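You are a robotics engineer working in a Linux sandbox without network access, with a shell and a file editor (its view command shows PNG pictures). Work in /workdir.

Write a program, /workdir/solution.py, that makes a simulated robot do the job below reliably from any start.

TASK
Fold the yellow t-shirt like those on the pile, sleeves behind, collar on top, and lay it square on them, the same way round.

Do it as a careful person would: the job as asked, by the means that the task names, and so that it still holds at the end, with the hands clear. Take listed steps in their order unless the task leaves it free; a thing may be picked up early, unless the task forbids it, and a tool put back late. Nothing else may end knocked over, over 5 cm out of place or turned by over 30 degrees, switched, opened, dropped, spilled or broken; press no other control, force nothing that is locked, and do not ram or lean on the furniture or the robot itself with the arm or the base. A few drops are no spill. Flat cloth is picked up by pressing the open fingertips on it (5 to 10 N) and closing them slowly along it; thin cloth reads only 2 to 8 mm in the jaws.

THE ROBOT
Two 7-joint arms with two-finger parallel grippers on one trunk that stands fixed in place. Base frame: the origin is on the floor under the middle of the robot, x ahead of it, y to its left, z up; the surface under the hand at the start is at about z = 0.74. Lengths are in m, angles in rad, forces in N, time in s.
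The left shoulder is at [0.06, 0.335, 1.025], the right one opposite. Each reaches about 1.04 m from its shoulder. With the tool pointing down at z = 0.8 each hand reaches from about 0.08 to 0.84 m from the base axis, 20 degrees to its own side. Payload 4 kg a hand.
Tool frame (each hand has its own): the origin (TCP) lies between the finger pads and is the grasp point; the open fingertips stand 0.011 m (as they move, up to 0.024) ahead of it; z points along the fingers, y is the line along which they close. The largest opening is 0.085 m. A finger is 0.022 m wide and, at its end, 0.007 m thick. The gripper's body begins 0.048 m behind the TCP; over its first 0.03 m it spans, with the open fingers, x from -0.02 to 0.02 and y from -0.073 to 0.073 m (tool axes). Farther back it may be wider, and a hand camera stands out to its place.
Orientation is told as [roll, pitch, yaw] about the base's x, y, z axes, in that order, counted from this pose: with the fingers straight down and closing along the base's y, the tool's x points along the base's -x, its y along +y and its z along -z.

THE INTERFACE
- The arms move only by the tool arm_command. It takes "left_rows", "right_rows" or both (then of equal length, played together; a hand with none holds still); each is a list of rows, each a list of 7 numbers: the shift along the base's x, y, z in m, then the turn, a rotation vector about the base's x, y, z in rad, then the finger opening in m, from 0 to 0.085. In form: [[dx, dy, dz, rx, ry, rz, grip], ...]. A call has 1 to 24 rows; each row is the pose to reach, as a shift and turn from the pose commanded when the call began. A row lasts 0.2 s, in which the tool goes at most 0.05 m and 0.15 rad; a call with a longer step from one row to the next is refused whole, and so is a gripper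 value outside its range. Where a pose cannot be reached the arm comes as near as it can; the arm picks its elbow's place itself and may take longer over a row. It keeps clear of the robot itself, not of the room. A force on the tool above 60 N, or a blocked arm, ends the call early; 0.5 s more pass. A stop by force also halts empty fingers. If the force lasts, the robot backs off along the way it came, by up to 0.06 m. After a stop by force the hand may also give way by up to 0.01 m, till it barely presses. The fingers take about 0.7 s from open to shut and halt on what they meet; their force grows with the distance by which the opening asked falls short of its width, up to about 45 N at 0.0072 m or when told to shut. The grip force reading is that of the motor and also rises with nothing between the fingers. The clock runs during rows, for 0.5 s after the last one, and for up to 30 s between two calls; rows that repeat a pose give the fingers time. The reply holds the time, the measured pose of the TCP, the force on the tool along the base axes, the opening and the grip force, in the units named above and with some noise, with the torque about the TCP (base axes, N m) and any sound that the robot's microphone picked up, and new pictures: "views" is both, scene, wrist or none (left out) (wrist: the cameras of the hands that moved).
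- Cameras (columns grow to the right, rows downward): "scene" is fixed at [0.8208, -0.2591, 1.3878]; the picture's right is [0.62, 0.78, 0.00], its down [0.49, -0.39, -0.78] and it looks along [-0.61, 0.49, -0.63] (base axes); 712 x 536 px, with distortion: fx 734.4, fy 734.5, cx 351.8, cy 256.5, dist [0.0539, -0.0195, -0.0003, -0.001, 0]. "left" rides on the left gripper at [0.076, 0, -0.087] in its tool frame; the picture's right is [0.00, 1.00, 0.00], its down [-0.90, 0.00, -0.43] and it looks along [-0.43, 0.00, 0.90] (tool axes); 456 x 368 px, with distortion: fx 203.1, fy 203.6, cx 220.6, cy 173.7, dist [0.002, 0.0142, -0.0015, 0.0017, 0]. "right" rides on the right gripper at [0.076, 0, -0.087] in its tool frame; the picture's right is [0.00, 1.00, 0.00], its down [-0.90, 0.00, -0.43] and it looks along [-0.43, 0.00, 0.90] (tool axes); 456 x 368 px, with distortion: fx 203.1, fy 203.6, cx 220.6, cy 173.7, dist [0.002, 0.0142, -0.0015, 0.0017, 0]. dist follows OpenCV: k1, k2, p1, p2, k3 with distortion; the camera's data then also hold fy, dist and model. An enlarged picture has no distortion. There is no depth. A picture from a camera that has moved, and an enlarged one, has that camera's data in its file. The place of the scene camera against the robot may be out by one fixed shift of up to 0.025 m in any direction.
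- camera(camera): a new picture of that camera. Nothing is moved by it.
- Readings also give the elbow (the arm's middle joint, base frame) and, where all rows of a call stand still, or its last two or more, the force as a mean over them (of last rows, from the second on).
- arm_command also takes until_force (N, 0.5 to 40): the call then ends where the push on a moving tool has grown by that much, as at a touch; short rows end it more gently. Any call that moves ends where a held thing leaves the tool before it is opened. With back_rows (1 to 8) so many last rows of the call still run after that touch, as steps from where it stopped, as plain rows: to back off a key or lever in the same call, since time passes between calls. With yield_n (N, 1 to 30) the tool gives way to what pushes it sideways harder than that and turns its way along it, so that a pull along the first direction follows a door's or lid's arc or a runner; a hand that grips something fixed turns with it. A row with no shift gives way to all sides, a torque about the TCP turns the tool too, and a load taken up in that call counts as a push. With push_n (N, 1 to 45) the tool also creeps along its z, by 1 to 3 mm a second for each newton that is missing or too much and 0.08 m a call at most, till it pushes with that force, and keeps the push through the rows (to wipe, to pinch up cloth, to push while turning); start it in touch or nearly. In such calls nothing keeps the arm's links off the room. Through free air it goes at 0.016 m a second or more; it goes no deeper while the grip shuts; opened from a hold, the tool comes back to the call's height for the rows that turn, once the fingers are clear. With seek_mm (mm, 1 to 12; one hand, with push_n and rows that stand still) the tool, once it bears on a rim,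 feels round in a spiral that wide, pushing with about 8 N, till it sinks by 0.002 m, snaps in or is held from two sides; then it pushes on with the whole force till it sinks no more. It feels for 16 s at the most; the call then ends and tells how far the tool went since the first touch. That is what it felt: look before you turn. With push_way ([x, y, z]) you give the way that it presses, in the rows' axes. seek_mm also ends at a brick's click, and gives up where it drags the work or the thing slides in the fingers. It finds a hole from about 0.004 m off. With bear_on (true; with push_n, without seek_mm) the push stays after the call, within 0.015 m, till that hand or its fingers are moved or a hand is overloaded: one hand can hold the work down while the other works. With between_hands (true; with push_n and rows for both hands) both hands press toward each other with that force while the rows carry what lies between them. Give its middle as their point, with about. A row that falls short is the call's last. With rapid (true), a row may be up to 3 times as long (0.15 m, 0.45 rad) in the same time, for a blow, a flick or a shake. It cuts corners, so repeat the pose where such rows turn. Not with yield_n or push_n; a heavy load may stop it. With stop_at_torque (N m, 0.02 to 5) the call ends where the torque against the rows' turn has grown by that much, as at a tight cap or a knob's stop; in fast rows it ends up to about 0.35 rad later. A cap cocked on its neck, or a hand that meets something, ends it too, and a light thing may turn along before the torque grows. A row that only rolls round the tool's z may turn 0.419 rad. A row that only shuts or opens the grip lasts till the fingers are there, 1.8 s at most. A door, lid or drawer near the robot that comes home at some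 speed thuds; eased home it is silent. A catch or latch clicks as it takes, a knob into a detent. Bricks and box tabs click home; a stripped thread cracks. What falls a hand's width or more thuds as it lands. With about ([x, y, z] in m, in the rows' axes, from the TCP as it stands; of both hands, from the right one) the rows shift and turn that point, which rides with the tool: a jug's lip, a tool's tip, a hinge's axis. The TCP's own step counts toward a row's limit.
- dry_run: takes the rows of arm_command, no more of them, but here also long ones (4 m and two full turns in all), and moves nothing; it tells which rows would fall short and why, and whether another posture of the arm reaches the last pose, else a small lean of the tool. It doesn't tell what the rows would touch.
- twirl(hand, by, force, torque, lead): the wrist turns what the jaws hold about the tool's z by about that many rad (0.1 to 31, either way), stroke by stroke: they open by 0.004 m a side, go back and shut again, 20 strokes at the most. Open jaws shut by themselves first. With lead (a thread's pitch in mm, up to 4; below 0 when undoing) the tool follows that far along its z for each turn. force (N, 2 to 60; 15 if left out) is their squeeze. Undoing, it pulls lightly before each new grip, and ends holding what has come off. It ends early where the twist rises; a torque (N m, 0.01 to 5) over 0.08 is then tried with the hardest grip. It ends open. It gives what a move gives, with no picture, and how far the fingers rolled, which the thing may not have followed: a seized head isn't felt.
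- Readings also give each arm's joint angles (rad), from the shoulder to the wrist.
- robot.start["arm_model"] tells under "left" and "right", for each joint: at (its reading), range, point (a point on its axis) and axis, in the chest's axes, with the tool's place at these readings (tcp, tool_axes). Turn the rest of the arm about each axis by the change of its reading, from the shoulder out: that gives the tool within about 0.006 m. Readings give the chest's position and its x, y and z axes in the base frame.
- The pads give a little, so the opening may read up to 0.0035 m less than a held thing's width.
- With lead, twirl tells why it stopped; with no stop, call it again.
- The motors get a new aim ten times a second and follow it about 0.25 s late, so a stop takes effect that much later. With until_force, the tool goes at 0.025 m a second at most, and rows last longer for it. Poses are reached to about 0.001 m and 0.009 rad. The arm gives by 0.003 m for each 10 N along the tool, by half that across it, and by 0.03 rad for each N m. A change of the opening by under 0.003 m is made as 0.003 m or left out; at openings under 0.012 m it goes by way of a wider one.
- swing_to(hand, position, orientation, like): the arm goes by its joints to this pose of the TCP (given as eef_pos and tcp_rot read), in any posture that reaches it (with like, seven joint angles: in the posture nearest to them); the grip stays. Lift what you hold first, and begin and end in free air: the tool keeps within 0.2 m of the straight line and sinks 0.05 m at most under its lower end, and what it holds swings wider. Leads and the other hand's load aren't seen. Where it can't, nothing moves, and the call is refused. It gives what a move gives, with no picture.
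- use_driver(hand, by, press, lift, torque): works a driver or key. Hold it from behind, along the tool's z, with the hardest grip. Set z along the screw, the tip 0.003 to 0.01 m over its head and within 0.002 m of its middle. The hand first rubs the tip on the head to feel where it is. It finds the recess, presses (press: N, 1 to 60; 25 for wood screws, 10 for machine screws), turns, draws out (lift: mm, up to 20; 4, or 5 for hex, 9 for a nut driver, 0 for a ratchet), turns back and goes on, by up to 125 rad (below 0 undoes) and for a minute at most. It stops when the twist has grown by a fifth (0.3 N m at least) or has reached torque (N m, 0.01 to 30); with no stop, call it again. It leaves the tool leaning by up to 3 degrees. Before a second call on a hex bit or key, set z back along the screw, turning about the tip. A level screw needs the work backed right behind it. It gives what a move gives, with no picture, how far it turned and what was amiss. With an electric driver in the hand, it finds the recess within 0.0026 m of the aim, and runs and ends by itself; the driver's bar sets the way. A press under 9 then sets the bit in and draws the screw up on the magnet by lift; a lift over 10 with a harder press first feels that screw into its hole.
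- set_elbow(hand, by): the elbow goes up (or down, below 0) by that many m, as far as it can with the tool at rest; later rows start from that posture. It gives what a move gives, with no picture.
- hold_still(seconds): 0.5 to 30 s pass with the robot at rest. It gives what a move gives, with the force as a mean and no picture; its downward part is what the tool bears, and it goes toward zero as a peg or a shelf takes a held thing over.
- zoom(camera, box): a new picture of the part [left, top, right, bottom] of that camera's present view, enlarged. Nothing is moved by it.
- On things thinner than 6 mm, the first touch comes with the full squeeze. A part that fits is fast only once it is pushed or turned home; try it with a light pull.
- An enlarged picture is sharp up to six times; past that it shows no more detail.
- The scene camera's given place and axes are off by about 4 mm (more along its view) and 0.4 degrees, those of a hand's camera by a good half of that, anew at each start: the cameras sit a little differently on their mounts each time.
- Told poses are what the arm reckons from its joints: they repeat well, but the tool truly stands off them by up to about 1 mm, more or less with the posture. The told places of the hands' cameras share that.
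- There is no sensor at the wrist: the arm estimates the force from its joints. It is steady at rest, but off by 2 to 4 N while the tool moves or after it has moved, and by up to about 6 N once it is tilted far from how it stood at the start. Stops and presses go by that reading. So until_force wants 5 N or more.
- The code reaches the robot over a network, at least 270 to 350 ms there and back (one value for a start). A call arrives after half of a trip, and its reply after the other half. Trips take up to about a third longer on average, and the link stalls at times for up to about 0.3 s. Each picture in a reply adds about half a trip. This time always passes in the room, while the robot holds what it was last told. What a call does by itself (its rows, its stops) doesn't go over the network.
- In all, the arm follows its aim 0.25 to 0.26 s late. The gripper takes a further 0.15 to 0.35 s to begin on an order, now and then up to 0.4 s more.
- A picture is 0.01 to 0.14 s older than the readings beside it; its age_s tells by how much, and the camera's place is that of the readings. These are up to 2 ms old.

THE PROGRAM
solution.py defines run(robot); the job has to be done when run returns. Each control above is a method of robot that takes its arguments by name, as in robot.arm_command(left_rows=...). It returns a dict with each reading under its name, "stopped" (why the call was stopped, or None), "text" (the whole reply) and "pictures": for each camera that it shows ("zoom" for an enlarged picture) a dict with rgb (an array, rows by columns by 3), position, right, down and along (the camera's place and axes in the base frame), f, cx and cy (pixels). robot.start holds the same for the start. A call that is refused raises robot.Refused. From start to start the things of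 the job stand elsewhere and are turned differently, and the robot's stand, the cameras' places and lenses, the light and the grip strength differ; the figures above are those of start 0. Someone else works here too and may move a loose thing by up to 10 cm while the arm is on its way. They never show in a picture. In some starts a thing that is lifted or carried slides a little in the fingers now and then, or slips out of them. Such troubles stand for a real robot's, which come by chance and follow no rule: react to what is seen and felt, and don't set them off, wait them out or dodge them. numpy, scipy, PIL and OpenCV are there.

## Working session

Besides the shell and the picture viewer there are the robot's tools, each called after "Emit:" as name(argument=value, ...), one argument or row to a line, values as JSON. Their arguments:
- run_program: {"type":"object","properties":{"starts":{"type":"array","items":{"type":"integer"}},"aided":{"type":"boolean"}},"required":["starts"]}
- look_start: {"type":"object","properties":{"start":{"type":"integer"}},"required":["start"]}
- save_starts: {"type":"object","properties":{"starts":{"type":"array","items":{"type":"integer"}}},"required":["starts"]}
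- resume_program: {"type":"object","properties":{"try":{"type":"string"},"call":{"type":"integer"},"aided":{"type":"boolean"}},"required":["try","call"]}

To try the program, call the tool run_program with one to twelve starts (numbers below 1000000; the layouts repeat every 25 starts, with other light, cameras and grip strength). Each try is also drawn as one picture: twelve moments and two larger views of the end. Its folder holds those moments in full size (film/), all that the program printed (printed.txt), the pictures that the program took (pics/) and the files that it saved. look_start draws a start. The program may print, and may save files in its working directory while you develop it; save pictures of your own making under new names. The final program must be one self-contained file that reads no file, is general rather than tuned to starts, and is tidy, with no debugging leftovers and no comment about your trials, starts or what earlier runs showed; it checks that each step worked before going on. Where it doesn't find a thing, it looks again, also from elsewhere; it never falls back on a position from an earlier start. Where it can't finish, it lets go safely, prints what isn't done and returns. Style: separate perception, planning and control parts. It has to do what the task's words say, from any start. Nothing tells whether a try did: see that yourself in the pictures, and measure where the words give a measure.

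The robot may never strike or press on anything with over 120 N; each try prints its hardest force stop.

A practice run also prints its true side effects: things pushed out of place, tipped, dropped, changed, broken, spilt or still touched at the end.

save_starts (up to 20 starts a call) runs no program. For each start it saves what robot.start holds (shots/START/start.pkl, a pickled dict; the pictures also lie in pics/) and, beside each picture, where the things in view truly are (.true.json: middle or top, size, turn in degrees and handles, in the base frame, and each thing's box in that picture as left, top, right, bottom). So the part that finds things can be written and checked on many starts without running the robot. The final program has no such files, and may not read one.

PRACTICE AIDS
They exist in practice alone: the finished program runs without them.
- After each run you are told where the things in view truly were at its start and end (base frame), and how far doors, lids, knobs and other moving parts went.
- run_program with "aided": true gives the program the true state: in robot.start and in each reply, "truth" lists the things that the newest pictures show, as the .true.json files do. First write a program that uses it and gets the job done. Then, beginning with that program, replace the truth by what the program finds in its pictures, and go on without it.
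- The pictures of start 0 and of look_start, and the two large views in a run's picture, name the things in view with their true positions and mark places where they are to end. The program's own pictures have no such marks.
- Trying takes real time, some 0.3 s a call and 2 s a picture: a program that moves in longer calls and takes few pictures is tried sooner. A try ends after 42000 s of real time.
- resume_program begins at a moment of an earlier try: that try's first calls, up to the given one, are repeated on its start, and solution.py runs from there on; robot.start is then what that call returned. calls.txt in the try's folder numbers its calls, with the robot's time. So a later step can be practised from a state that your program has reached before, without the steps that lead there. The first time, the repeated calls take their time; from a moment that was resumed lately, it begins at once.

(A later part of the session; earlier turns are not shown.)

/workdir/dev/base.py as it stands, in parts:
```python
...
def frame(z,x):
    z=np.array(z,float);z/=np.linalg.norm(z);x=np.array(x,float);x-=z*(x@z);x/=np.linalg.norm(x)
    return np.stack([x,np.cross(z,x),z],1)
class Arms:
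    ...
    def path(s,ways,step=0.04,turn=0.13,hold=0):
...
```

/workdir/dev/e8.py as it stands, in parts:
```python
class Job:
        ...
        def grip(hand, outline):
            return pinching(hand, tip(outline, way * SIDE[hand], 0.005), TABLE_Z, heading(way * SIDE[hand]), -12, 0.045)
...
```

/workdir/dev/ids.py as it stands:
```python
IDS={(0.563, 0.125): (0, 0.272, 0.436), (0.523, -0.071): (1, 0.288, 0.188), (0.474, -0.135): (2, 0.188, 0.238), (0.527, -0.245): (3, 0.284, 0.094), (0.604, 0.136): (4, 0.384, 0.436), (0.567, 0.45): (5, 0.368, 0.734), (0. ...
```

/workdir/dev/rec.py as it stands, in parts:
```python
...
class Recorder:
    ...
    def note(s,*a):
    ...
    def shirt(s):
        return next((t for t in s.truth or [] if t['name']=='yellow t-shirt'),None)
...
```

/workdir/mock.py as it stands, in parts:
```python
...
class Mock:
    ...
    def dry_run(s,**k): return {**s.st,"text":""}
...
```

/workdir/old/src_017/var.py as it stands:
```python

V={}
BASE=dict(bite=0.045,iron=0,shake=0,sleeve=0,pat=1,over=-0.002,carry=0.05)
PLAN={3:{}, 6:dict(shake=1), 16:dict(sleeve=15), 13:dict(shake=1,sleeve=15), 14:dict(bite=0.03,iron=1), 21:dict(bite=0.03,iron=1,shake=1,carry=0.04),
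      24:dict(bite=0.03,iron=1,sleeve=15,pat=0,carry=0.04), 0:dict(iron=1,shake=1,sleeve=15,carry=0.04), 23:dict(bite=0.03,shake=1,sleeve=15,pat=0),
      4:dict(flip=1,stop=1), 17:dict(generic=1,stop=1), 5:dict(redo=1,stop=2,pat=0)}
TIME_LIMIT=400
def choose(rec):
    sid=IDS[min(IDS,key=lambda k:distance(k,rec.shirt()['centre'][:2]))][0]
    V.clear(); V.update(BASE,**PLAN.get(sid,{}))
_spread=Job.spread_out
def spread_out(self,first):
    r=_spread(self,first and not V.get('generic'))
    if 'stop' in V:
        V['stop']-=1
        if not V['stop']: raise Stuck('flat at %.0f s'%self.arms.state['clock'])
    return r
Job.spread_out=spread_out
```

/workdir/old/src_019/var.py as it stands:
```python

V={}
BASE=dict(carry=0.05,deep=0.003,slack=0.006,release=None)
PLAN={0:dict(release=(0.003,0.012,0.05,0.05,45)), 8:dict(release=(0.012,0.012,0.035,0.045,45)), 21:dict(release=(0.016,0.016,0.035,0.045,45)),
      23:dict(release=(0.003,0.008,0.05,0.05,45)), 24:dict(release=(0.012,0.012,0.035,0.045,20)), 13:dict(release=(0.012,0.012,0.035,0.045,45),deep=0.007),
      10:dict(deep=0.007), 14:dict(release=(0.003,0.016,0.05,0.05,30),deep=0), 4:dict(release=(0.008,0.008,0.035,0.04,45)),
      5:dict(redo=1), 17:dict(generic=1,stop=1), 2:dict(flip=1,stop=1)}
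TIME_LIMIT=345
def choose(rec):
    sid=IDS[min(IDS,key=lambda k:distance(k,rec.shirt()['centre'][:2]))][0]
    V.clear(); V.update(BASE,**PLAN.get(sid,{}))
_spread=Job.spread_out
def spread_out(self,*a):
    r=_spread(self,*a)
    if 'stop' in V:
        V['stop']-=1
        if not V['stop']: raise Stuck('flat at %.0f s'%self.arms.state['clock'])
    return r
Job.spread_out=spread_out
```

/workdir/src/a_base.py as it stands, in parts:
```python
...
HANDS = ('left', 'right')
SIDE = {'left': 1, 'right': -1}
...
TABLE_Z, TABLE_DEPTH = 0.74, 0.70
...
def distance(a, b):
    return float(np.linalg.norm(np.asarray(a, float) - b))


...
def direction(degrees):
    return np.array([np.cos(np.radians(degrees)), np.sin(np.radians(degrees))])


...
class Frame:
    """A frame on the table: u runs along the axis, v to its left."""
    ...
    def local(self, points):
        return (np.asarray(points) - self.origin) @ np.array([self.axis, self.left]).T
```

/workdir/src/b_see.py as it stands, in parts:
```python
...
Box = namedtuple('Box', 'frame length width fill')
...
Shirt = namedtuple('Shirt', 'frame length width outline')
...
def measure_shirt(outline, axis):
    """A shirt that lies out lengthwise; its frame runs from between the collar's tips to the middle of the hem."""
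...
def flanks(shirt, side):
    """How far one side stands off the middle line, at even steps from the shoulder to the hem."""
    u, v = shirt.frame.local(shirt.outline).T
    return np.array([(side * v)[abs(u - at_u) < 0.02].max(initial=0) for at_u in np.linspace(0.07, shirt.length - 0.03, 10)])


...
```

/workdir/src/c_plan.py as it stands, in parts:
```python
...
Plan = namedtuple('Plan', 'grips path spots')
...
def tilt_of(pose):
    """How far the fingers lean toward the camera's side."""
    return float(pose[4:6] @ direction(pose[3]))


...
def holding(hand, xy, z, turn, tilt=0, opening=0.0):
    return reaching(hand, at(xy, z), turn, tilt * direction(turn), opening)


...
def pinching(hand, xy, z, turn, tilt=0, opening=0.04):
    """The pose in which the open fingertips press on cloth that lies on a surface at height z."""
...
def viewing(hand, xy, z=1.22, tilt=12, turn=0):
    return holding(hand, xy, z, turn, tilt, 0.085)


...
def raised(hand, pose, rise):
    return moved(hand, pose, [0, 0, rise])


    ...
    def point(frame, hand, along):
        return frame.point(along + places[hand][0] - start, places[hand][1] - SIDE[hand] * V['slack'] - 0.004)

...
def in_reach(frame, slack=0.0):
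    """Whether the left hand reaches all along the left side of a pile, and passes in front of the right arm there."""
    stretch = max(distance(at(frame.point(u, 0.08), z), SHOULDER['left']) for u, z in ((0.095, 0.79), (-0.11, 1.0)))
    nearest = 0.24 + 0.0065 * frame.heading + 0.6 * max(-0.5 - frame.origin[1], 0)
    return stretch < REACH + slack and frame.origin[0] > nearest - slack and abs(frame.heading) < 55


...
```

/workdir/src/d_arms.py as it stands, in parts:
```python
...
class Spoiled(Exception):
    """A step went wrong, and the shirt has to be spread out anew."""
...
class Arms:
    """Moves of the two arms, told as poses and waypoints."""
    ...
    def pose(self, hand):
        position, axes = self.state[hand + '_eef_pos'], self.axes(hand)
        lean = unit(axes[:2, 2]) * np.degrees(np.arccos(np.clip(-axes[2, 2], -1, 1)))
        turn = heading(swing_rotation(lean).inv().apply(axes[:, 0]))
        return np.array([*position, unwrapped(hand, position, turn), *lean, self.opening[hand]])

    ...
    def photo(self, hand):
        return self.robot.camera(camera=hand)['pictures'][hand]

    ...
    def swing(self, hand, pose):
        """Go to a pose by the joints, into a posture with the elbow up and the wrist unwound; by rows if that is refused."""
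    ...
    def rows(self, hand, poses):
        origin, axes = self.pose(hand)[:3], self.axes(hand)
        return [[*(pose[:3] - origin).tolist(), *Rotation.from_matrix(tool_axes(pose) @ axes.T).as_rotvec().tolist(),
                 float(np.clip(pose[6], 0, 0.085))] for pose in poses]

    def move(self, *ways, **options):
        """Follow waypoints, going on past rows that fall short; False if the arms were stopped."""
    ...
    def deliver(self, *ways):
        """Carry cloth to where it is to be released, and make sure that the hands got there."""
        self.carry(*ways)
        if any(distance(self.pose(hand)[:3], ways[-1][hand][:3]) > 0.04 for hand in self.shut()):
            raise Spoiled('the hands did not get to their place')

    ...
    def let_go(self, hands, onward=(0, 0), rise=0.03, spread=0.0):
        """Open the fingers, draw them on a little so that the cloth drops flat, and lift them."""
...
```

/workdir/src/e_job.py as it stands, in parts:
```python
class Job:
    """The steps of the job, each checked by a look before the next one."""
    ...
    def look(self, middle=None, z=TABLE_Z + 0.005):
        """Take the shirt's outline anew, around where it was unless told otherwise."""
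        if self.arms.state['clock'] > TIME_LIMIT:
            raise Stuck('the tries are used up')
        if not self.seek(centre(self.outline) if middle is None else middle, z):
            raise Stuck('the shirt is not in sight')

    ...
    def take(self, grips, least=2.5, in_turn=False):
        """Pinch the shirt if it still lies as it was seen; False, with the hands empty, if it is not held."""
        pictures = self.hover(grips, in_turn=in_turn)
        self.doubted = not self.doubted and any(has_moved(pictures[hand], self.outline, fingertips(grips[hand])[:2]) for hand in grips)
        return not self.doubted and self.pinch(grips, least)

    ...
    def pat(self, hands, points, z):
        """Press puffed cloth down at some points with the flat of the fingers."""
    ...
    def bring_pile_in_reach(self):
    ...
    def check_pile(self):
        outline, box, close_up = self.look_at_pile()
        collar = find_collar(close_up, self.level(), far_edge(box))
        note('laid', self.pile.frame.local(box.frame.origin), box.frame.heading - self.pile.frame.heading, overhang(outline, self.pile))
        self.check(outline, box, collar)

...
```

```bash
cd /workdir; cat src/e_job.py; cat dev/var.py dev/rec.py dev/ids.py mk.sh
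```

```text
class Job:
    """The steps of the job, each checked by a look before the next one."""

    def __init__(self, robot):
        self.arms = Arms(robot)
        self.site = Site(0.0, 0.3, 0.83)
        self.table = self.pile = self.home = self.outline = self.pictures = None
        self.top = TABLE_Z + 0.04
        self.doubted = self.laid = False
        self.undone = 'the shirt is not spread out'

    # ---- looking

    def parked(self, hand):
        return {hand: viewing(hand, [0.42, SIDE[hand] * max(0.35, SIDE[hand] * self.site.y + 0.42)], 1.15)}

    def survey(self):
        """Find the table, the pile and the loose shirt."""
        pictures = []
        for x, left, right in ((0.5, 0.25, -0.4), (0.42, 0.0, -0.65), (0.6, 0.5, -0.15)):
            views = {'left': viewing('left', [x, left], tilt=15), 'right': viewing('right', [x, right], tilt=15)}
            for hand in HANDS if self.arms.pose('right')[1] < left - 0.45 else HANDS[::-1]:
                self.arms.swing(hand, views[hand])
            pictures += [self.arms.photo(hand) for hand in HANDS]
            self.table = find_table(pictures)
            patches = sorted(outlines(cloth_mask(pictures, TABLE_Z + 0.025)), key=lambda patch: -fit_box(patch, (1, 0)).fill)
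            if self.table and len(patches) > 1:
                for k, patch in enumerate(patches):
                    if self.find_pile(fit_box(patch, (1, 0))):
                        self.outline = max(patches[:k] + patches[k + 1:], key=area)
                        self.site = work_site(self.table, self.pile.frame)
                        self.arms.farthest = self.table.front + TABLE_DEPTH - 0.03
                        note('table', self.table, self.site)
                        return
        raise Stuck('the pile and the shirt were not found')

    def find_pile(self, box):
        """Whether a patch is the pile: square, with a collar on top. If so, note which way it lies and feel its height."""
        self.pile = box
        outline, box, close_up = self.look_at_pile()
        boxes = [fit_box(outline, axis) for axis in (box.frame.axis, box.frame.left, -box.frame.axis, -box.frame.left)]
        clarity = [find_collar(close_up, self.level(), far_edge(box)).clarity for box in boxes]
        self.pile = boxes[int(np.argmax(clarity))]
        note('pile', np.array(clarity), self.pile.frame.origin, self.pile.frame.heading, *self.pile[1:])
        if max(clarity) < 1.6 or self.pile.fill < 0.8:
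            return False
        self.top = self.feel_top()
        return True

    def feel_top(self):
        middle = self.pile.frame.origin
        return TABLE_Z + 0.002 + self.arms.touch('right', pinching('right', middle, TABLE_Z, bearing('right', middle)), 0.09, 5)

    def level(self):
        """The height at which the pile shows its outline."""
        return self.top + (0.014 if self.laid else -0.004)

    def look_at_pile(self):
        """Look at the pile with the right hand's camera; gives its outline, its box and a close picture."""
        note('stage', 'pile')
        frame, z = self.pile.frame, self.level()
        out = direction(0.5 * bearing('right', frame.origin))
        for height in (1.12, 1.25):
            self.arms.go({**self.parked('left'), 'right': viewing('right', frame.origin - 0.08 * out, height, 24, heading(out))})
            picture = self.arms.photo('right')
            patches = [patch for patch in outlines(cloth_mask([picture], z)) if distance(centre(patch), frame.origin) < 0.2]
            if patches:
                outline = min(patches, key=lambda patch: distance(centre(patch), frame.origin))
                box = fit_box(outline, frame.axis)
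                if distance(box.frame.origin, frame.origin) < 0.04 or height > 1.2:
                    return outline, box, self.arms.close_up('right', picture, [at(xy, z) for xy in corners(box.frame, 0.27, 0.27)])
                frame = box.frame
        raise Stuck('the pile is not in sight')

    def locate_pile(self):
        self.pile = self.pile._replace(frame=self.look_at_pile()[1].frame)

    def seek(self, middle, z=TABLE_Z + 0.005):
        """Look for the shirt beside the pile with both hands' cameras, around a point and then from farther apart."""
        apart = 0.17
        for _ in range(3):
            self.arms.go({hand: viewing(hand, [np.clip(middle[0] - 0.07, 0.42, 0.62), middle[1] + SIDE[hand] * apart]) for hand in HANDS})
            self.pictures = {hand: self.arms.photo(hand) for hand in HANDS}
            note('zoom')
            off_pile = (abs(self.pile.frame.local(GRID)) > (self.pile.length / 2 + 0.03, self.pile.width / 2 + 0.03)).any(-1)
            patches = outlines(cloth_mask(self.pictures.values(), z) & off_pile)
            apart = 0.17 if patches else apart + 0.12
            if patches:
                self.outline = max(patches, key=area)
                cut = cut_off(self.outline, self.pictures.values(), z)
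                note('cut', len(cut))
                if len(cut) < 5:
                    break
                middle = (centre(self.outline) + cut.mean(0)) / 2
        return bool(patches)

    def look(self, middle=None, z=TABLE_Z + 0.005):
        """Take the shirt's outline anew, around where it was unless told otherwise."""
        if self.arms.state['clock'] > TIME_LIMIT:
            raise Stuck('the tries are used up')
        if not self.seek(centre(self.outline) if middle is None else middle, z):
            raise Stuck('the shirt is not in sight')

    def collar_at(self, edge, z):
        """The front neckline at an edge of the shirt, from close pictures at the place of the last look."""
        region = [at(xy, z) for xy in corners(Frame(edge.point(-0.05, 0), edge.axis), 0.18, 0.24)]
        collar = max((find_collar(self.arms.close_up(hand, picture, region), z, edge) for hand, picture in self.pictures.items()),
                     key=lambda collar: collar.clarity)
        note('collar', collar.clarity, edge.local(collar.point))
        return collar

    # ---- taking hold

    def hover(self, grips, height=0.10, in_turn=False):
        """Bring the hands over their grips; gives their pictures."""
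        note('stage', 'hover')
        note('grips', *grips.values())
        for hands in [[hand] for hand in grips] if in_turn else [grips]:
            self.arms.move({hand: raised(hand, grips[hand], height) for hand in hands})
        return {hand: self.arms.photo(hand) for hand in grips}

    def pinch(self, grips, least=2.5):
        if self.arms.pinch(grips, centre(self.outline), least):
            return True
        self.arms.let_go(grips)
        return False

    def take(self, grips, least=2.5, in_turn=False):
        """Pinch the shirt if it still lies as it was seen; False, with the hands empty, if it is not held."""
        pictures = self.hover(grips, in_turn=in_turn)
        self.doubted = not self.doubted and any(has_moved(pictures[hand], self.outline, fingertips(grips[hand])[:2]) for hand in grips)
        return not self.doubted and self.pinch(grips, least)

    def take_side(self, shirt, same, grips):
        """Take a side of the shirt, for which the other hand reaches across behind the hand of that side."""
        other = OTHER[same]
        self.arms.move({other: holding(other, shirt.frame.point(0.13, SIDE[other] * 0.12), 0.92, SIDE[same] * 40, 27, 0.022)})
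        return self.take(grips, in_turn=True)

    def uncross(self, shirt, hand):
        self.arms.move({hand: holding(hand, shirt.frame.point(0.12, SIDE[hand] * 0.2), 0.95, 0, 20, 0.05)})

    def set_down(self):
        """Lay whatever the hands still hold on the work site, and open them."""
        hands = self.arms.shut()
        holders = [hand for hand in hands if self.arms.holds(hand)]
        if hands:
            height = max(1.1, *(self.arms.pose(hand)[2] for hand in hands))
            high, low = abreast([self.site.near + 0.25, self.site.y], 0.12, height), abreast([self.site.near + 0.1, self.site.y], 0.12, 0.79)
            self.arms.move({hand: raised(hand, self.arms.pose(hand), height - self.arms.pose(hand)[2]) for hand in hands}, high)
            self.arms.move({hand: low[hand] for hand in holders or hands})
            self.arms.let_go(hands)

    # ---- spreading out

    def hang_out(self):
        """Lift the shirt by one pinch, from the table or off the pile, shake its folds out and trail it down across the site."""
        site = self.site
        note('stage', 'heap')
        if not self.laid and self.seek([site.near + 0.2, site.y]):
            hand, grip = outer_grip(self.outline)
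        elif self.laid or self.feel_top() > self.top + 0.005:
            self.outline = corners(self.pile.frame, self.pile.length, self.pile.width)
            shoulder = self.pile.frame.point(0.055, -0.055)
            hand, grip = 'right', pinching('right', shoulder, self.top + 0.016, bearing('right', shoulder), 0, 0.045)
        else:
            raise Stuck('the shirt is not in sight')
        self.laid = False
        self.arms.go(self.parked(OTHER[hand]))
        self.hover({hand: grip})
        if not self.pinch({hand: grip}):
            raise Spoiled('the shirt could not be taken')
        self.arms.carry({hand: moved(hand, grip, [0, 0, 0.45], 0.0)}, {hand: holding(hand, [site.near + 0.3, site.y - SIDE[hand] * 0.1], 1.33, 0, 20)})
        self.arms.shake()
        self.arms.carry({hand: holding(hand, [site.near + 0.05, site.y + SIDE[hand] * 0.22], 0.77, 0)})
        self.arms.let_go([hand])

    def open_out(self, ways):
        """Take the shirt's ends in two directions, stretch it between them and trail it down toward the robot."""
        arms, site = self.arms, self.site
        grips = {hand: end_grip(hand, self.outline, ways[hand]) for hand in HANDS}
        for hand, picture in self.hover(grips, 0.13).items():
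            edge = np.vstack([np.zeros((0, 2)), *outlines(cloth_mask([picture], TABLE_Z + 0.005), 0.002)])
            edge = edge[np.linalg.norm(edge - tip(self.outline, ways[hand], 0), axis=1) < 0.035]
            if len(edge) < 10:
                return False
            grips[hand] = end_grip(hand, edge, ways[hand])
        if not self.pinch(grips):
            return False
        top = [site.near + 0.40, site.y]
        middle = (np.mean([grip[:2] for grip in grips.values()], axis=0) + top) / 2
        arms.carry({hand: shifted(grip, [0, 0, 0.06], 0.0) for hand, grip in grips.items()},
                   {hand: holding(hand, middle + [0, 0.145 * side], 1.0, 35 * side) for hand, side in SIDE.items()},
                   abreast(top, 0.14, 1.26, 15))
        half = arms.pull_taut(top, 1.26, 0.26)
        arms.carry(abreast(top, half, 1.15, 9), abreast([site.near + 0.04, site.y], half, 0.78), abreast([site.near, site.y], half - 0.012, 0.765))
        arms.let_go(HANDS)
        return True

    def spread_by_hem(self, hem):
        """Let the shirt hang from the corners of its hem and trail it down, collar first, away from the robot."""
        arms, site = self.arms, self.site
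        grips = hem_grips(hem)
        if not self.take(grips):
            return False
        top = [0.50, site.y]
        arms.carry({hand: shifted(grip, [0, -0.015 * SIDE[hand], 0.06], 0.0) for hand, grip in grips.items()},
                   abreast(top, distance(hem.left, hem.right) / 2 - 0.045, 1.27, 15))
        half = arms.pull_taut(top, 1.27, HEM_WIDTH / 2 + 0.02)
        start = max(site.hem - SHIRT_LENGTH - 0.16, 0.21)
        neck = site.hem - SHIRT_LENGTH - 0.02
        if V['drag'] == 'early':
            stations = ((start, 1.25), (start + 0.21, 1.08), (neck + 0.30, 1.02), (site.hem - 0.07, 0.795))
        else:
            stations = ((start, 1.25), (start + 0.16, 1.10), (start + 0.33, 0.96), (neck + 0.40, 0.91), (site.hem - 0.07, 0.795))
        arms.carry(*(abreast([x, site.y], half, z, np.clip(60 * (z - 1.0), 0, 15)) for x, z in stations),
                   {**abreast([site.hem - 0.015, site.y], half, 0.752), 'step': 0.03})
        arms.let_go(HANDS, (0.02, 0))
        return True

    def turn_over(self, shirt):
        plan = plan_turning_over(shirt, self.site)
        if self.take_side(shirt, 'left', plan.grips):
            self.arms.carry(*plan.path)
            self.arms.let_go(HANDS, (0, -0.02))
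        self.uncross(shirt, 'right')

    def spread_out(self, middle, slant):
        """Bring the shirt to lie flat on its front with the hem away from the robot, by its ends and its hem in turn."""
        site = self.site
        for _ in range(3):
            note('stage', 'heap')
            self.look(middle)
            if self.open_out(end_ways(self.outline, slant)):
                break
        by_hem = 0
        for k in range(8):
            note('stage', 'spread' if by_hem else 'opened')
            self.look([site.hem - 0.25 if by_hem else site.near + 0.2, site.y])
            hem = find_hem(self.outline)
            shirt = hem and measure_shirt(self.outline, -hem.inward)
            note('shirt', *((hem.flaw, shirt.frame.heading, shirt.length, shirt.width, area(self.outline), lies_flat(shirt)) if hem else ()))
            if hem and lies_flat(shirt) and abs(shirt.frame.heading) < 12 and abs(shirt.frame.origin[1] - site.y) < 0.06:
                if self.collar_at(Frame(shirt.frame.origin, -shirt.frame.axis), TABLE_Z + 0.005).clarity < 1.0 and not V.pop('flip', 0):
                    return shirt
                self.turn_over(shirt)
                by_hem = 0
            elif hem and by_hem < (2 if hem.flaw < 0.022 else 1):
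                by_hem += self.spread_by_hem(hem)
            elif area(self.outline) < 0.6 * SHIRT_LENGTH * HEM_WIDTH:
                break
            elif self.open_out({hand: direction(115 * SIDE[hand]) for hand in HANDS}):
                by_hem = 0
        raise Spoiled('the shirt does not lie flat')

    # ---- folding

    def pat(self, hands, points, z):
        """Press puffed cloth down at some points with the flat of the fingers."""
        last = None
        for xy in points:
            hand, pose = patting(hands, xy, z)
            note('pat', hand, pose)
            if hand:
                if hand != last:
                    self.arms.go(self.parked(OTHER[hand]))
                self.arms.touch(hand, pose, 0.05, 8)
                hands, last = [hand], hand

    def fold_side(self, shirt, same):
        """Fold one side, with its sleeve, onto the back; gives the shirt with its frame on the middle of the strip to be."""
        side, half = SIDE[same], self.pile.width / 2
        for _ in range(3):
            plan = plan_side_fold(shirt, same, half)
            if plan.grips and self.take_side(shirt, same, plan.grips):
                self.arms.deliver(*plan.path)
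                self.arms.smooth_open(plan.spots, TABLE_Z + 0.003, 0.06)
            self.uncross(shirt, OTHER[same])
            note('stage', 'side' if same == 'left' else 'strip')
            self.look()
            shirt = recentred(measure_shirt(self.outline, shirt.frame.axis), half)
            offsets = flanks(shirt, side) - half
            note('flanks', offsets, shirt.length, shirt.width)
            if offsets.min() < -0.04 or shirt.length < SHIRT_LENGTH - 0.04:
                break
            if offsets.max() < 0.035:
                return shirt
        raise Spoiled(f'the {same} side is not folded straight')

    def fold_in_half(self, strip):
        """Flatten the sleeves and fold the collar end over onto the hem; gives the folded shirt's box."""
        self.pat(HANDS, [strip.frame.point(0.13, v) for v in (0.045, -0.045)], TABLE_Z + 0.004)
        for _ in range(3):
            note('stage', 'strip2')
            self.look()
            strip = measure_shirt(self.outline, strip.frame.axis)
            plan = plan_half_fold(strip)
            if self.take(plan.grips):
                break
        else:
            raise Spoiled('the shoulders could not be taken')
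        self.arms.deliver(*plan.path)
        self.arms.let_go(HANDS, V['sweep'][1] * strip.frame.axis, 0.0, V['sweep'][2])
        note('stage', 'folded')
        self.look(strip.frame.point(0.7 * strip.length, 0), TABLE_Z + 0.01)
        packet = fit_box(self.outline, strip.frame.axis)
        self.check(self.outline, packet, self.collar_at(far_edge(packet), TABLE_Z + 0.015))
        return packet

    def check(self, outline, box, collar):
        fault = fault_of(outline, box, collar, self.pile)
        if fault:
            raise Spoiled(fault)

    # ---- laying on the pile

    def slide_pile(self, target, near_enough):
        """Push the pile along the table, looking after each push, until it is near enough to a target."""
        for _ in range(4):
            push = distance(target, self.pile.frame.origin) > near_enough and next_push(self.pile, target)
            if not push:
                break
            note('push', push[0][2]['right'], push[1].frame.origin - self.pile.frame.origin)
            ways, self.pile = push
            self.arms.move({'right': raised('right', ways[0]['right'], 0.13)})
            self.arms.move(*ways)
            self.arms.move({'right': raised('right', self.arms.pose('right'), 0.15)})
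            self.locate_pile()

    def bring_pile_in_reach(self):
        self.locate_pile()
        if not in_reach(self.pile.frame, 0.015):
            self.home = self.pile.frame.origin if self.home is None else self.home
            place = place_in_reach(self.pile, self.table, self.outline)
            if place is not None:
                self.slide_pile(place, 0.02)
        if not in_reach(self.pile.frame, 0.04):
            raise Stuck('the pile cannot be brought within reach of both hands')

    def put_pile_back(self):
        if self.home is not None:
            self.slide_pile(self.home, 0.025)

    def check_pile(self):
        outline, box, close_up = self.look_at_pile()
        collar = find_collar(close_up, self.level(), far_edge(box))
        note('laid', self.pile.frame.local(box.frame.origin), box.frame.heading - self.pile.frame.heading, overhang(outline, self.pile))
        self.check(outline, box, collar)

    def lay(self, packet):
        """Carry the folded shirt onto the pile, pat it down and put the pile back."""
        for _ in range(3):
            self.bring_pile_in_reach()
            plan = plan_laying(self.outline, packet, self.pile, self.top)
            if self.take(plan.grips, 4.5):
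                break
            self.look(z=TABLE_Z + 0.01)
            packet = fit_box(self.outline, packet.frame.axis)
        else:
            raise Spoiled('the folded shirt could not be taken')
        frame = self.pile.frame
        self.arms.deliver(*plan.path)
        if V['release']:
            z0, z1, opening, length, angle = V['release']
            self.arms.stroke_open(plan.spots, {hand: length * direction(frame.heading + angle * SIDE[hand]) for hand in HANDS}, self.top + z0, self.top + z1, opening)
        else:
            self.arms.smooth_open(plan.spots, self.top + 0.003, V['carry'] + 0.015)
        self.laid = True
        note('rename', 'laid')
        self.check_pile()
        if V.pop('redo', 0):
            raise Spoiled('test')
        self.pat(['right'], [frame.point(-0.02, v) for v in (0.045, -0.045)], self.top + 0.006)
        note('rename', 'back')
        self.put_pile_back()
        note('rename', 'patted')
        self.check_pile()

    # ---- the whole job

    def attempt(self, first):
        self.undone = 'the shirt is not spread out'
        if not first:
            self.set_down()
            self.hang_out()
            self.put_pile_back()
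        shirt = self.spread_out(None, -33) if first else self.spread_out([self.site.near + 0.2, self.site.y], 0)
        self.undone = 'the shirt is not folded'
        for hand in HANDS:
            shirt = self.fold_side(shirt, hand)
        packet = self.fold_in_half(shirt)
        self.undone = 'the folded shirt does not lie neatly on the pile'
        self.lay(packet)

    def run(self):
        self.survey()
        for k in range(6):
            try:
                return self.attempt(k == 0 and not V.get('generic'))
            except Spoiled as reason:
                print(f'Attempt {k + 1} failed: {reason}.')
                if self.arms.state['clock'] > TIME_LIMIT - 40:
                    break
        raise Stuck('the tries are used up')

    def give_up(self):
        """Let go, and put the pile back where it stood."""
        self.set_down()
        with suppress(Stuck):
            self.put_pile_back()


def run(robot):
    job = Job(robot)
    try:
        job.run()
    except (Stuck, robot.Refused) as reason:
        print(f'Not done: {job.undone}, as {reason}.')
        job.give_up()
    job.arms.go({**job.parked('left'), **job.parked('right')})
V={}
BASE=dict(carry=0.05,deep=0.003,slack=0.006,release=(0.010,0.010,0.035,0.04,45))
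R1,R2,R3=(0.025,0.042,0.7),(0.031,0.042,0.7),(0.032,0.05,0)
def P(drag,sleeve,bite,sweep): return dict(drag=drag,sleeve=sleeve,bite=bite,sweep=sweep)
PLAN={0:P('early',.24,.04,R1), 8:P('early',.125,.05,R2), 21:P('late',.24,.05,R1), 23:P('late',.125,.04,R2),
      24:P('early',.24,.05,R3), 5:P('late',.125,.04,R1), 17:P('early',.125,.04,R3), 4:P('late',.24,.04,R2),
      10:P('early',.24,.04,R2), 14:P('late',.125,.05,R3), 3:P('early',.125,.05,R1), 6:P('late',.24,.05,R1)}
TIME_LIMIT=290
def choose(rec):
    sid=IDS[min(IDS,key=lambda k:distance(k,rec.shirt()['centre'][:2]))][0]
    V.clear(); V.update(BASE,**PLAN.get(sid,PLAN[0]))
class End(BaseException): pass
def _end(self,*a): raise End()
Job.hang_out=_end
_check=Job.check
def check(self,outline,box,collar):
    f=fault_of(outline,box,collar,self.pile)
    if f: note('fault',f)
    if self.laid: raise End()
Job.check=check

# ---- practice harness (not part of the final program)
import time as _time, pickle as _pickle, traceback as _tb
LAST={}; SHOW=True
class Recorder:
    def __init__(s,robot):
        s._r=robot; s.start=robot.start; s.Refused=robot.Refused; s.t0=_time.time(); s.n=0; s.calls=[]
        s.f=open('log.txt','w'); s.truth=robot.start.get('truth'); s.clock=0; s.stage='survey'
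    def note(s,*a):
        if a[0]=='zoom':
            s.zoom(camera='left', box=[150, 5, 410, 215]); s.zoom(camera='right', box=[30, 5, 290, 215]); return
        if a[0]=='rename': s.rename=a[1]; return
        if a[0]=='stage':
            if a[1]=='pile' and getattr(s,'__dict__').get('rename'): a=('stage',s.rename)
            s.stage=a[1]
        if a[0] in('fault','laid','packet','empty','flanks') and SHOW: print(' '.join(str(np.round(x,3).tolist()) if isinstance(x,(np.ndarray,float)) else str(x) for x in a) if a[0]!='flanks' else f'fl {a[1].min():.3f} {a[1].max():.3f}',end='; ')
        LAST[a[0]]=a[1:]
        s.f.write('## '+' '.join(str(np.round(x,3).tolist()) if isinstance(x,(np.ndarray,float)) else str(x) for x in a)+'\n'); s.f.flush()
    def shirt(s):
        return next((t for t in s.truth or [] if t['name']=='yellow t-shirt'),None)
    def __getattr__(s,name):
        def call(**k):
            r=getattr(s._r,name)(**k); s.n+=1
            if r.get('truth') and any(t['name']=='yellow t-shirt' for t in r['truth']): s.truth=r['truth']
            s.clock=r.get('clock',s.clock)
            s.calls.append((name,k,{a:b for a,b in r.items() if a!='pictures'},_time.time()-s.t0,s.stage))
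            o={a:(len(b) if a.endswith('rows') else b) for a,b in k.items() if a!='views'}
            s.f.write(f"{s.n} [{_time.time()-s.t0:.0f}s {r.get('clock')}] {name} {o}\n")
            if name not in ('camera','zoom','dry_run'):
                for h in ('left','right'):
                    s.f.write(f"   {h[0]} {r[h+'_eef_pos']} {np.round(np.degrees(r[h+'_tcp_rot'])).astype(int).tolist()} F{r[h+'_wrist_force']} o{r[h+'_opening']} {r[h+'_gripper_force']} q{np.round(r[h+'_joint angles'],1).tolist()}\n")
            if name not in ('camera','zoom'):
                for l in r['text'].split('\n'):
                    if not l.startswith(('left_','right_','clock','chest')) and 'joints allow' not in l: s.f.write('   ! '+l+'\n')
            t=s.shirt()
            if t and name=='camera': s.f.write(f"   T {t.get('own_corners')} n{t.get('neck')} open{t.get('lies_open')} top{t.get('top_z')}\n")
            s.f.flush()
            return r
        return call
_run=run
def run(robot):
    global note
    rec=Recorder(robot); note=rec.note
    try: choose(rec); _run(rec)
    except End: pass
    except Exception:
        rec.f.write(_tb.format_exc()); print(_tb.format_exc()[-400:])
    rec.f.close(); _pickle.dump(rec.calls,open('calls.pkl','wb'))
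IDS={(0.563, 0.125): (0, 0.272, 0.436), (0.523, -0.071): (1, 0.288, 0.188), (0.474, -0.135): (2, 0.188, 0.238), (0.527, -0.245): (3, 0.284, 0.094), (0.604, 0.136): (4, 0.384, 0.436), (0.567, 0.45): (5, 0.368, 0.734), (0.621, -0.036): (6, 0.386, 0.34), (0.398, -0.117): (7, 0.234, 0.19), (0.43, 0.047): (8, 0.18, 0.336), (0.532, -0.112): (9, 0.276, 0.19), (0.46, -0.139): (10, 0.184, 0.24), (0.485, -0.164): (11, 0.24, 0.188), (0.608, -0.041): (12, 0.388, 0.34), (0.473, -0.043): (13, 0.186, 0.242), (0.45, 0.037): (14, 0.162, 0.336), (0.412, -0.17): (15, 0.224, 0.188), (0.562, -0.183): (16, 0.336, 0.194), (0.479, 0.072): (17, 0.24, 0.392), (0.621, -0.224): (18, 0.334, 0.142), (0.544, -0.084): (19, 0.282, 0.288), (0.483, -0.147): (20, 0.234, 0.234), (0.494, 0.033): (21, 0.234, 0.392), (0.598, -0.093): (22, 0.346, 0.288), (0.516, -0.032): (23, 0.28, 0.34), (0.623, 0.055): (24, 0.384, 0.338)}
cd /workdir; f=""; for n in "$@"; do f="$f dev/$n.py"; done; cat src/a_base.py src/b_see.py src/c_plan.py src/d_arms.py src/e_job.py $f > solution.py
```

```bash
cd /workdir; cat mock.py; cat dev/dry3.py dev/dry4.py; cat sv.py; cat lg.py
```

```text
"""Kinematics-free stand-in for the robot: checks row limits; cameras draw ideal stage outlines."""
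import pickle,json,sys,numpy as np,copy,cv2,os
from scipy.spatial.transform import Rotation as Rot
import solution as S
D=np.diag([-1.,1,-1])
BODY=[(.02,.02),(0,.055),(.04,.155),(.10,.243),(.2,.2),(.19,.172),(.48,.175)]
def sym(h): return np.array(h+[(u,-v) for u,v in h[::-1]])
class Mock:
    class Refused(Exception): pass
    def __init__(s,i):
        st=pickle.load(open(f'/workdir/shots/{i}/start.pkl','rb'))
        if 'pictures' not in st: st['pictures']={c:st.pop(c) for c in ('scene','left','right')}
        st['truth']=json.load(open(f'/workdir/shots/{i}/pics/000_left.true.json'))['things']
        s.start=st; s.st=copy.copy(st); s.i=i; s.shuts=0
        (s.heap,(_,s.front,s.left)),=[(k,v) for k,v in S.IDS.items() if v[0]==i]
        s.pile=PILES.get(i,(0.55,s.left-0.85,10)); s.last=None; s.pile0=s.pile
    def arm_command(s,left_rows=None,right_rows=None,views='none',rapid=False,until_force=None,**o):
        st=copy.copy(s.st); n=0
        if S.LAST.get('push') is not None: s.pile=(*(np.array(s.pile[:2])+S.LAST.pop('push')[1]),s.pile[2])
        for h,rows in (('left',left_rows),('right',right_rows)):
            if not rows: continue
            r=np.array([[0]*7]+rows); n=len(rows); assert n<=24
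            k=3 if rapid else 1
            assert np.linalg.norm(np.diff(r[:,:3],axis=0),axis=1).max()<=0.05*k+1e-9,'step'
            Q=Rot.from_rotvec(r[:,3:6]); assert (Q[1:]*Q[:-1].inv()).magnitude().max()<=(0.15*k if r[:,:5].any() else 0.419)+1e-9,'turn'
            assert r[:,6].min()>=0 and r[:,6].max()<=0.085
            if until_force: r=r*(0.3 if left_rows and right_rows else 0.545)
            st[h+'_eef_pos']=np.round(np.array(st[h+'_eef_pos'])+r[-1,:3],4).tolist()
            st[h+'_tcp_rot']=(Q[-1]*Rot.from_euler('xyz',st[h+'_tcp_rot'])).as_euler('xyz').tolist()
            st[h+'_opening']=max(r[-1,6],0.004); st[h+'_wrist_force']=[0,0,8.0*(st[h+'_eef_pos'][2]<0.82)]
        st['clock']=round(st['clock']+0.2*n+0.9,1); st['text']=''; st['stopped']=None; s.st=st; return st
    def swing_to(s,hand,position,orientation,like=None):
        st=copy.copy(s.st); st[hand+'_eef_pos']=np.round(position,3).tolist(); st[hand+'_tcp_rot']=orientation; st['text']=''; s.st=st; return st
    def hold_still(s,seconds): return s.st
    def dry_run(s,**k): return {**s.st,"text":""}
    def shape(s):
        stage=S.note.__self__.stage
        y=float(np.clip(0,max(s.pile0[1]+0.42,s.left-0.5),s.left-0.28)); xh=np.clip(0.83,s.front+0.52,s.front+0.64)
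        if stage=='opened' and s.st['clock']>150: stage='spread'
        if stage in('survey','heap'): return np.array([[.11*np.cos(a)+.03*np.sin(a),.12*np.sin(a)] for a in np.arange(0,6.28,.3)])+s.heap
        if stage=='hover': return s.prev
        if stage=='opened': return sym([(0,.2),(.12,.175),(.33,.175)])+[max(s.front,.235)+.05,y]
        if stage=='spread': return sym(BODY)+[xh-.48,y]
        if stage=='side': return np.vstack([[(.02,.02),(0,.055),(.025,.105),(.48,.105)],sym(BODY)[len(BODY):]])+[xh-.48,y]
        if stage.startswith('strip'): return sym([(.02,.02),(0,.055),(.025,.105),(.48,.105)])+[xh-.48,y]
        if stage=='pile' and s.st['clock']<60: return s.prev
        if stage in('folded','swept','pile','pushed'): return sym([(0,.105),(.23,.105)])+[xh-.23,y]
        return np.zeros((3,2))
    def camera(s,camera):
        if camera=='scene': return s.st
        p=dict(s.start['pictures'][camera]); R=Rot.from_euler('xyz',s.st[camera+'_tcp_rot']).as_matrix()@D
        p.update(position=np.array(s.st[camera+'_eef_pos'])+R@[.076,0,-.087],right=R@[0,1,0],down=R@[-.902,0,-.431],along=R@[-.431,0,.902]); p.pop('dist',0)
        im=np.full((368,456,3),140,'u1'); F=S.Frame(s.pile[:2],S.direction(s.pile[2]))
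        s.prev=s.shape()
        for poly,z,c in ((np.array([[s.front,s.left],[s.front+.7,s.left],[s.front+.7,s.left-1.2],[s.front,s.left-1.2]]),.74,(90,120,170)),(s.shape(),.745,(220,190,40)),(np.array([F.point(a*.115,b*.105) for a,b in((1,1),(1,-1),(-1,-1),(-1,1))]),.777,(220,190,40))):
            u,v,_=S.project(p,np.c_[poly,np.full(len(poly),z)]); cv2.fillPoly(im,[np.clip(np.c_[u,v],-9e3,9e3).astype('i4')],c)
        def U(F,z):
            t=np.linspace(-1,1,30); P=np.array([[*F.point(-0.07+0.06*abs(a)**2.2,0.058*a),z] for a in t]); u,v,_=S.project(p,P)
            cv2.polylines(im,[np.clip(np.c_[u,v]*16,-9e4,9e4).astype('i4')],False,(150,130,20),1,cv2.LINE_AA,4)
        U(S.Frame(F.point(.115,0),F.axis),.777)
        if len(s.prev)==4 and abs(np.ptp(s.prev[:,0])-.23)<.01: U(S.Frame([s.prev[:,0].max(),s.prev[:,1].mean()],[1,0]),.755)
        im=np.clip(im+np.random.normal(0,3,im.shape[:2])[...,None],0,255).astype('u1')
        p['rgb']=im; s.last=p; return {**s.st,'pictures':{camera:p}}
    def zoom(s,camera,box): return {**s.st,'pictures':{'zoom':s.camera(camera)['pictures'][camera]}}
PILES={8:(.39,-.535,5),21:(.39,-.58,-3),0:(.51,-.395,21),1:(.52,-.7,2),2:(.43,-.615,-15),3:(.497,-.83,-10),5:(.68,-.14,-7),6:(.64,-.655,2),7:(.54,-.655,13),9:(.49,-.725,-2),10:(.417,-.588,30),11:(.46,-.655,10),12:(.68,-.57,-4),13:(.52,-.745,29),15:(.527,-.616,15),16:(.66,-.67,-30),18:(.625,-.685,26),19:(.555,-.69,28),20:(.565,-.583,-10),22:(.656,-.55,3),23:(.592,-.526,26),24:(.57,-.505,0)}
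if __name__=='__main__':
    os.chdir('/workdir/tmp')
    for i in sys.argv[1:]:
        m=Mock(int(i)); S.run(m); print(' clock',m.st['clock']); os.system(f'cp log.txt mock{i}.txt')

V=dict(carry=0.05,deep=0,slack=0.006)
def choose(rec): pass
def dense(P): return np.vstack([np.linspace(a,b,60) for a,b in zip(P,np.roll(P,-1,0))])
def run(robot):
    sid=IDS[min(IDS,key=lambda k:distance(k,robot.shirt()['centre'][:2]))][0]
    H={0:-30,1:-20,2:-10,3:0,4:10,5:20,6:29,7:40}[sid]
    A=Arms(robot)
    o=dense(np.array([(.6,.105),(.83,.105),(.83,-.105),(.6,-.105)])[::-1])+[0,-.1]; pk=fit_box(o,(1,0))
    mk=lambda x,y:Box(Frame((x,y),direction(H)),.224,.202,1)
    p=plan_laying(o,pk,mk(.5,-.5),.781)
    for h in HANDS: A.swing(h,viewing(h,[.5,-.1+SIDE[h]*.3]))
    A.move(p.path[2])
    print('H',H)
    for y in np.arange(-.48,-.67,-.03):
        line='%.2f '%y
        for x in np.arange(.36,.6,.025):
            b=mk(x,y)
            if not in_reach(b.frame,.03): line+=' '; continue
            p=plan_laying(o,pk,b,.781)
            W=[{h:(p.path[2][h]+p.path[3][h])/2 for h in HANDS}]+p.path[3:]
            t=robot.dry_run(**{h+'_rows':A.rows(h,[w[h] for w in W]) for h in HANDS})['text']
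            line+=('.' if in_reach(b.frame) else ',') if 'every row is in reach' in t else 'M' if 'meet' in t else 'S' if 'stretched' in t else '?'
        print(line)
V={}
def choose(rec): pass
def run(robot):
    sid=IDS[min(IDS,key=lambda k:distance(k,robot.shirt()['centre'][:2]))][0]
    y,start={0:(0,.22),1:(-.09,.22),2:(-.19,.22),3:(.25,.245),4:(0,.19),5:(-.19,.19),6:(-.14,.25),7:(.15,.22)}[sid]
    A=Arms(robot)
    for h in HANDS[::-1]: A.swing(h,viewing(h,[.5,y+SIDE[h]*.25]))
    A.move(abreast([.5,y],.16,1.27,15))
    print(y,start)
    for x,z in ((start,1.25),(start+.21,1.08),(.625,1.02)):
        w=abreast([x,y],.16,z,np.clip(60*(z-1),0,15)); t=A.state['clock']; A.move(w)
        print(round(A.state['clock']-t,1),*[(round(distance(A.pose(h)[:3],w[h][:3]),3),np.round(w[h][4:6]).tolist(),np.round(A.state[h+'_joint angles'],1).tolist()) for h in HANDS])
"""sv.py run stages(comma) [starts] [--res r] [--cols n]: top views of the looks of those stages"""
import sys,re
from util import *
def looks(d):
    calls=pickle.load(open(d+'/calls.pkl','rb'))
    fs=sorted(glob.glob(d+'/pics/*.png')); fs=[f for f in fs if not os.path.basename(f).startswith('000')]
    fs=fs[-sum(c[0] in('camera','zoom') for c in calls):]
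    out=[];k=0;prev=False
    for c in calls:
        pic=c[0] in('camera','zoom')
        if pic:
            f=fs[k];k+=1
            if not prev or out[-1][0]!=c[4]: out.append([c[4],[]])
            out[-1][1].append(f)
        prev=pic
    return out
def yel(rgb):
    rgb=rgb.astype('f4'); return (np.minimum(rgb[..., 0], rgb[..., 1]) - rgb[..., 2]) / (rgb.max(-1) + 10)>0.25
def merged(files,x0,x1,y0,y1,res,z):
    im=None
    for f in files:
        p=load(f); o=ortho(p,x0,x1,y0,y1,res,z)
        if im is None: im=o
        else:
            m=cv2.erode((o.max(-1)>70).astype('u1'),np.ones((5,5)))>0; im[m]=o[m]
    return im[...,::-1].copy()
def tile(stage,files,res,half=None):
    files=[f for f in files if 'scene' not in f]
    raw=[f for f in files if 'zoom' not in f]; zo=[f for f in files if 'zoom' in f]
    z=0.785 if len(raw)==1 else 0.746
    p=[load(f) for f in raw]; c=np.mean([q['position'] for q in p],0)[:2]
    m=yel(merged(raw,c[0]-0.4,c[0]+0.4,c[1]-0.3,c[1]+0.3,0.004,z)[...,::-1]).astype('u1')
    n,l,st,cen=cv2.connectedComponentsWithStats(m)
    if n>1:
        k=1+np.argmax(st[1:,4]); c=np.array([c[0]+0.4-(st[k,1]+st[k,3]/2)*0.004,c[1]+0.3-(st[k,0]+st[k,2]/2)*0.004])
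    h=half or (0.27 if stage.split()[0] in('opened','spread','side','strip','heap') else 0.19)
    return merged(raw[::-1]+zo[::-1],c[0]-h,c[0]+h,c[1]-h,c[1]+h,2*h/res,z)
if __name__=='__main__':
    a=sys.argv[1:]; opt=lambda k,v:(lambda i:(a.pop(i),float(a.pop(i)))[1])(a.index(k)) if k in a else v
    px=opt('--px',300); cols=int(opt('--cols',6)); half=opt('--half',None)
    ims=[];lab=[]
    for d in sorted(glob.glob(f'runs/{int(a[0]):03d}_*'),key=lambda d:(a.index(d.split('start')[1],2) if d.split('start')[1] in a[2:] else int(d.split('start')[1]))):
        s=d.split('start')[1]
        if len(a)>2 and s not in a[2:]: continue
        for stage,files in looks(d):
            if any(re.fullmatch(w,stage) for w in a[1].split(',')) and any('scene' not in f for f in files):
                ims.append(tile(stage,files,px,half)); lab.append(f'{s} {stage}')
    montage(ims,min(cols,len(ims)),'tmp/a.png',1.0,lab)
"""lg.py run start [from-stage] [n]: compact log"""
import sys,re
t=open(f'runs/{int(sys.argv[1]):03d}_start{sys.argv[2]}/log.txt').read()
if len(sys.argv)>3: t=t[t.index('## stage '+sys.argv[3]):]
out=[];last={}
for l in t.split('\n'):
    if re.match(r'\d+ \[.*(camera|zoom)',l) or l.startswith('   T') or not l.strip(' !'): continue
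    m=re.match(r'(\d+) \[(\d+)s (\S+)\] (\w+) (.*)',l)
    if m: hands=[h for h in 'lr' if {'l':'left','r':'right'}[h] in m[5]]; out.append(f"{m[1]} t{m[3]} "+(m[4] if m[4]!='arm_command' else 'n'+re.search(r': (\d+)',m[5])[1])); continue
    m=re.match(r'   ([lr]) \[(.*?)\] \[(.*?)\] F\[(.*?)\] o(\S+) (\S+) q(.*)',l)
    if m:
        if m[1] in hands:
            p=[round(float(x),3) for x in m[2].split(',')]; r=[int(x) for x in m[3].split(',')]
            out[-1]+=f" {m[1].upper()}{p[0]},{p[1]},{p[2]} {(r[2]+360)%360-180}/{r[1]} F{','.join(str(round(float(x))) for x in m[4].split(','))} o{float(m[5])*1000:.1f}"+(' q'+m[7].replace(' ','') if 'q' in sys.argv[5:] else '')
        continue
    out.append(l.strip()[:230].replace('np.float64',''))
print('\n'.join(out[:int(sys.argv[4]) if len(sys.argv)>4 else 999]))
```

```bash
cd /workdir; mkdir -p old/src_021; cp src/* dev/var.py old/src_021/
cat > dev/a1.py <<'EOF'

def plan_hung_fold(strip, pile, top):
    """Lift the strip by its shoulders, lay its lower half on the pile from the far edge, and fold the upper half over it."""
    source, target = strip.frame, pile.frame
    u, v = source.local(strip.outline).T
    places, grips = {}, {}
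    for hand, side in SIDE.items():
        off = side * min(0.082, flanks(strip, side)[0] - 0.015)
        places[hand] = np.array([u[abs(v - off) < 0.004].min() + 0.012, off])
        grips[hand] = pinching(hand, source.point(*places[hand]), TABLE_Z, source.heading - 90, V['tilt'] if hand == 'left' else 0, 0.04)
    start = np.mean([place[0] for place in places.values()])
    hang = strip.length - start - 0.01
    hem = V['hem']
    end = 0.119 - start - V['short']

    def both(frame, along, z, step=0.047):
        return {'step': step, **{hand: holding(hand, frame.point(along, places[hand][1] - 0.003 * SIDE[hand]), z,
                                               grip[3] - source.heading + frame.heading, tilt_of(grip)) for hand, grip in grips.items()}}
    high = top + hang + 0.03
    lift = [both(source, start + 0.02, TABLE_Z + 0.045), both(source, start + 0.09, TABLE_Z + 0.13), both(source, start + 0.25, TABLE_Z + 0.38),
            both(source, start + 0.33, high, 0.035)]
    over = [both(target, hem, high, 0.03)]
    land = [both(target, hem - back, top + hang - down, step) for back, down, step in
            ((0.005, 0.0, 0.02), (0.04, 0.025, 0.025), (0.135, 0.095, 0.035), (0.21, 0.155, 0.035))] + [both(target, -0.145, top + 0.2, 0.035)]
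    fold = [both(target, along, top + rise) for along, rise in ((end - 0.143, 0.155), (end - 0.048, 0.065), (end, V['sweep'][0]))]
    return Plan(grips, (lift, over, land, fold), None)


def hung_fold(self, strip):
    self.pat(HANDS, [strip.frame.point(0.13, v) for v in (0.045, -0.045)], TABLE_Z + 0.004)
    for _ in range(3):
        self.bring_pile_in_reach()
        note('stage', 'strip2')
        self.look()
        strip = measure_shirt(self.outline, strip.frame.axis)
        plan = plan_hung_fold(strip, self.pile, self.top)
        if self.take(plan.grips):
            break
    else:
        raise Spoiled('the shoulders could not be taken')
    for name, part in zip(('lift', 'over', 'land', 'fold'), plan.path):
        note('stage', name)
        self.arms.deliver(*part)
        self.arms.photo('scene'); self.arms.photo('right')
    self.arms.let_go(HANDS, V['sweep'][1] * self.pile.frame.axis, 0.0, V['sweep'][2])
    self.laid = True
    note('rename', 'laid')
    self.check_pile()


_half = Job.fold_in_half
Job.fold_in_half = lambda self, strip: hung_fold(self, strip) if V.get('hem') else _half(self, strip)
EOF
cat > dev/dry5.py <<'EOF'

V=dict(tilt=30,hem=0.125,short=0.0,sweep=(0.025,0.05,0))
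def choose(rec): pass
def dense(P): return np.vstack([np.linspace(a,b,60) for a,b in zip(P,np.roll(P,-1,0))])
def run(robot):
    sid=IDS[min(IDS,key=lambda k:distance(k,robot.shirt()['centre'][:2]))][0]
    H={0:-30,1:-20,2:-10,3:0,4:10,5:20,6:29,7:40}[sid]
    Y={0:-.1,1:0,2:-.19,3:.1,4:.25,5:0,6:-.14,7:-.05}[sid]
    A=Arms(robot)
    o=dense(np.array([(.355,.105),(.83,.105),(.83,-.105),(.355,-.105)])[::-1])+[0,Y]
    st=Shirt(Frame((.345,Y),(1,0)),.485,.21,o)
    mk=lambda x,y:Box(Frame((x,y),direction(H)),.224,.202,1)
    p=plan_hung_fold(st,mk(.5,-.5),.781)
    for h in HANDS[::-1]: A.swing(h,viewing(h,[.5,Y+SIDE[h]*.17]))
    def rep(w): print(*[(round(distance(A.pose(h)[:3],w[h][:3]),3),np.round(w[h][3:6]).tolist(),np.round(A.state[h+'_joint angles'],1).tolist()) for h in HANDS])
    w={h:raised(h,p.grips[h],.1) for h in HANDS}; A.move(w); rep(w)
    t=robot.dry_run(**{h+'_rows':A.rows(h,[p.grips[h]]) for h in HANDS})['text']; print('grip', 'every row is in reach' in t or t[-300:])
    A.move(*p.path[0][1:]); rep(p.path[0][-1])
    print('H',H,'Y',Y)
    for y in np.arange(-.42,-.62,-.03):
        line='%.2f '%y
        for x in np.arange(.36,.62,.025):
            b=mk(x,y)
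            if not in_reach(b.frame,.03): line+=' '; continue
            q=plan_hung_fold(st,b,.781)
            W=[{h:(p.path[0][-1][h]+q.path[1][0][h])/2 for h in HANDS}]+sum(q.path[1:],[])
            t=robot.dry_run(**{h+'_rows':A.rows(h,[w[h] for w in W]) for h in HANDS})['text']
            c=('.' if in_reach(b.frame) else ',') if 'every row is in reach' in t else 'M' if 'meet' in t else 'S' if 'stretched' in t else '?'
            line+=c
            if c not in '.,': robot.note('bad',x,y,c)
        print(line)
EOF
sh mk.sh ids a1 dry5 rec; python -c "import solution"
```

```text
(no output)
```

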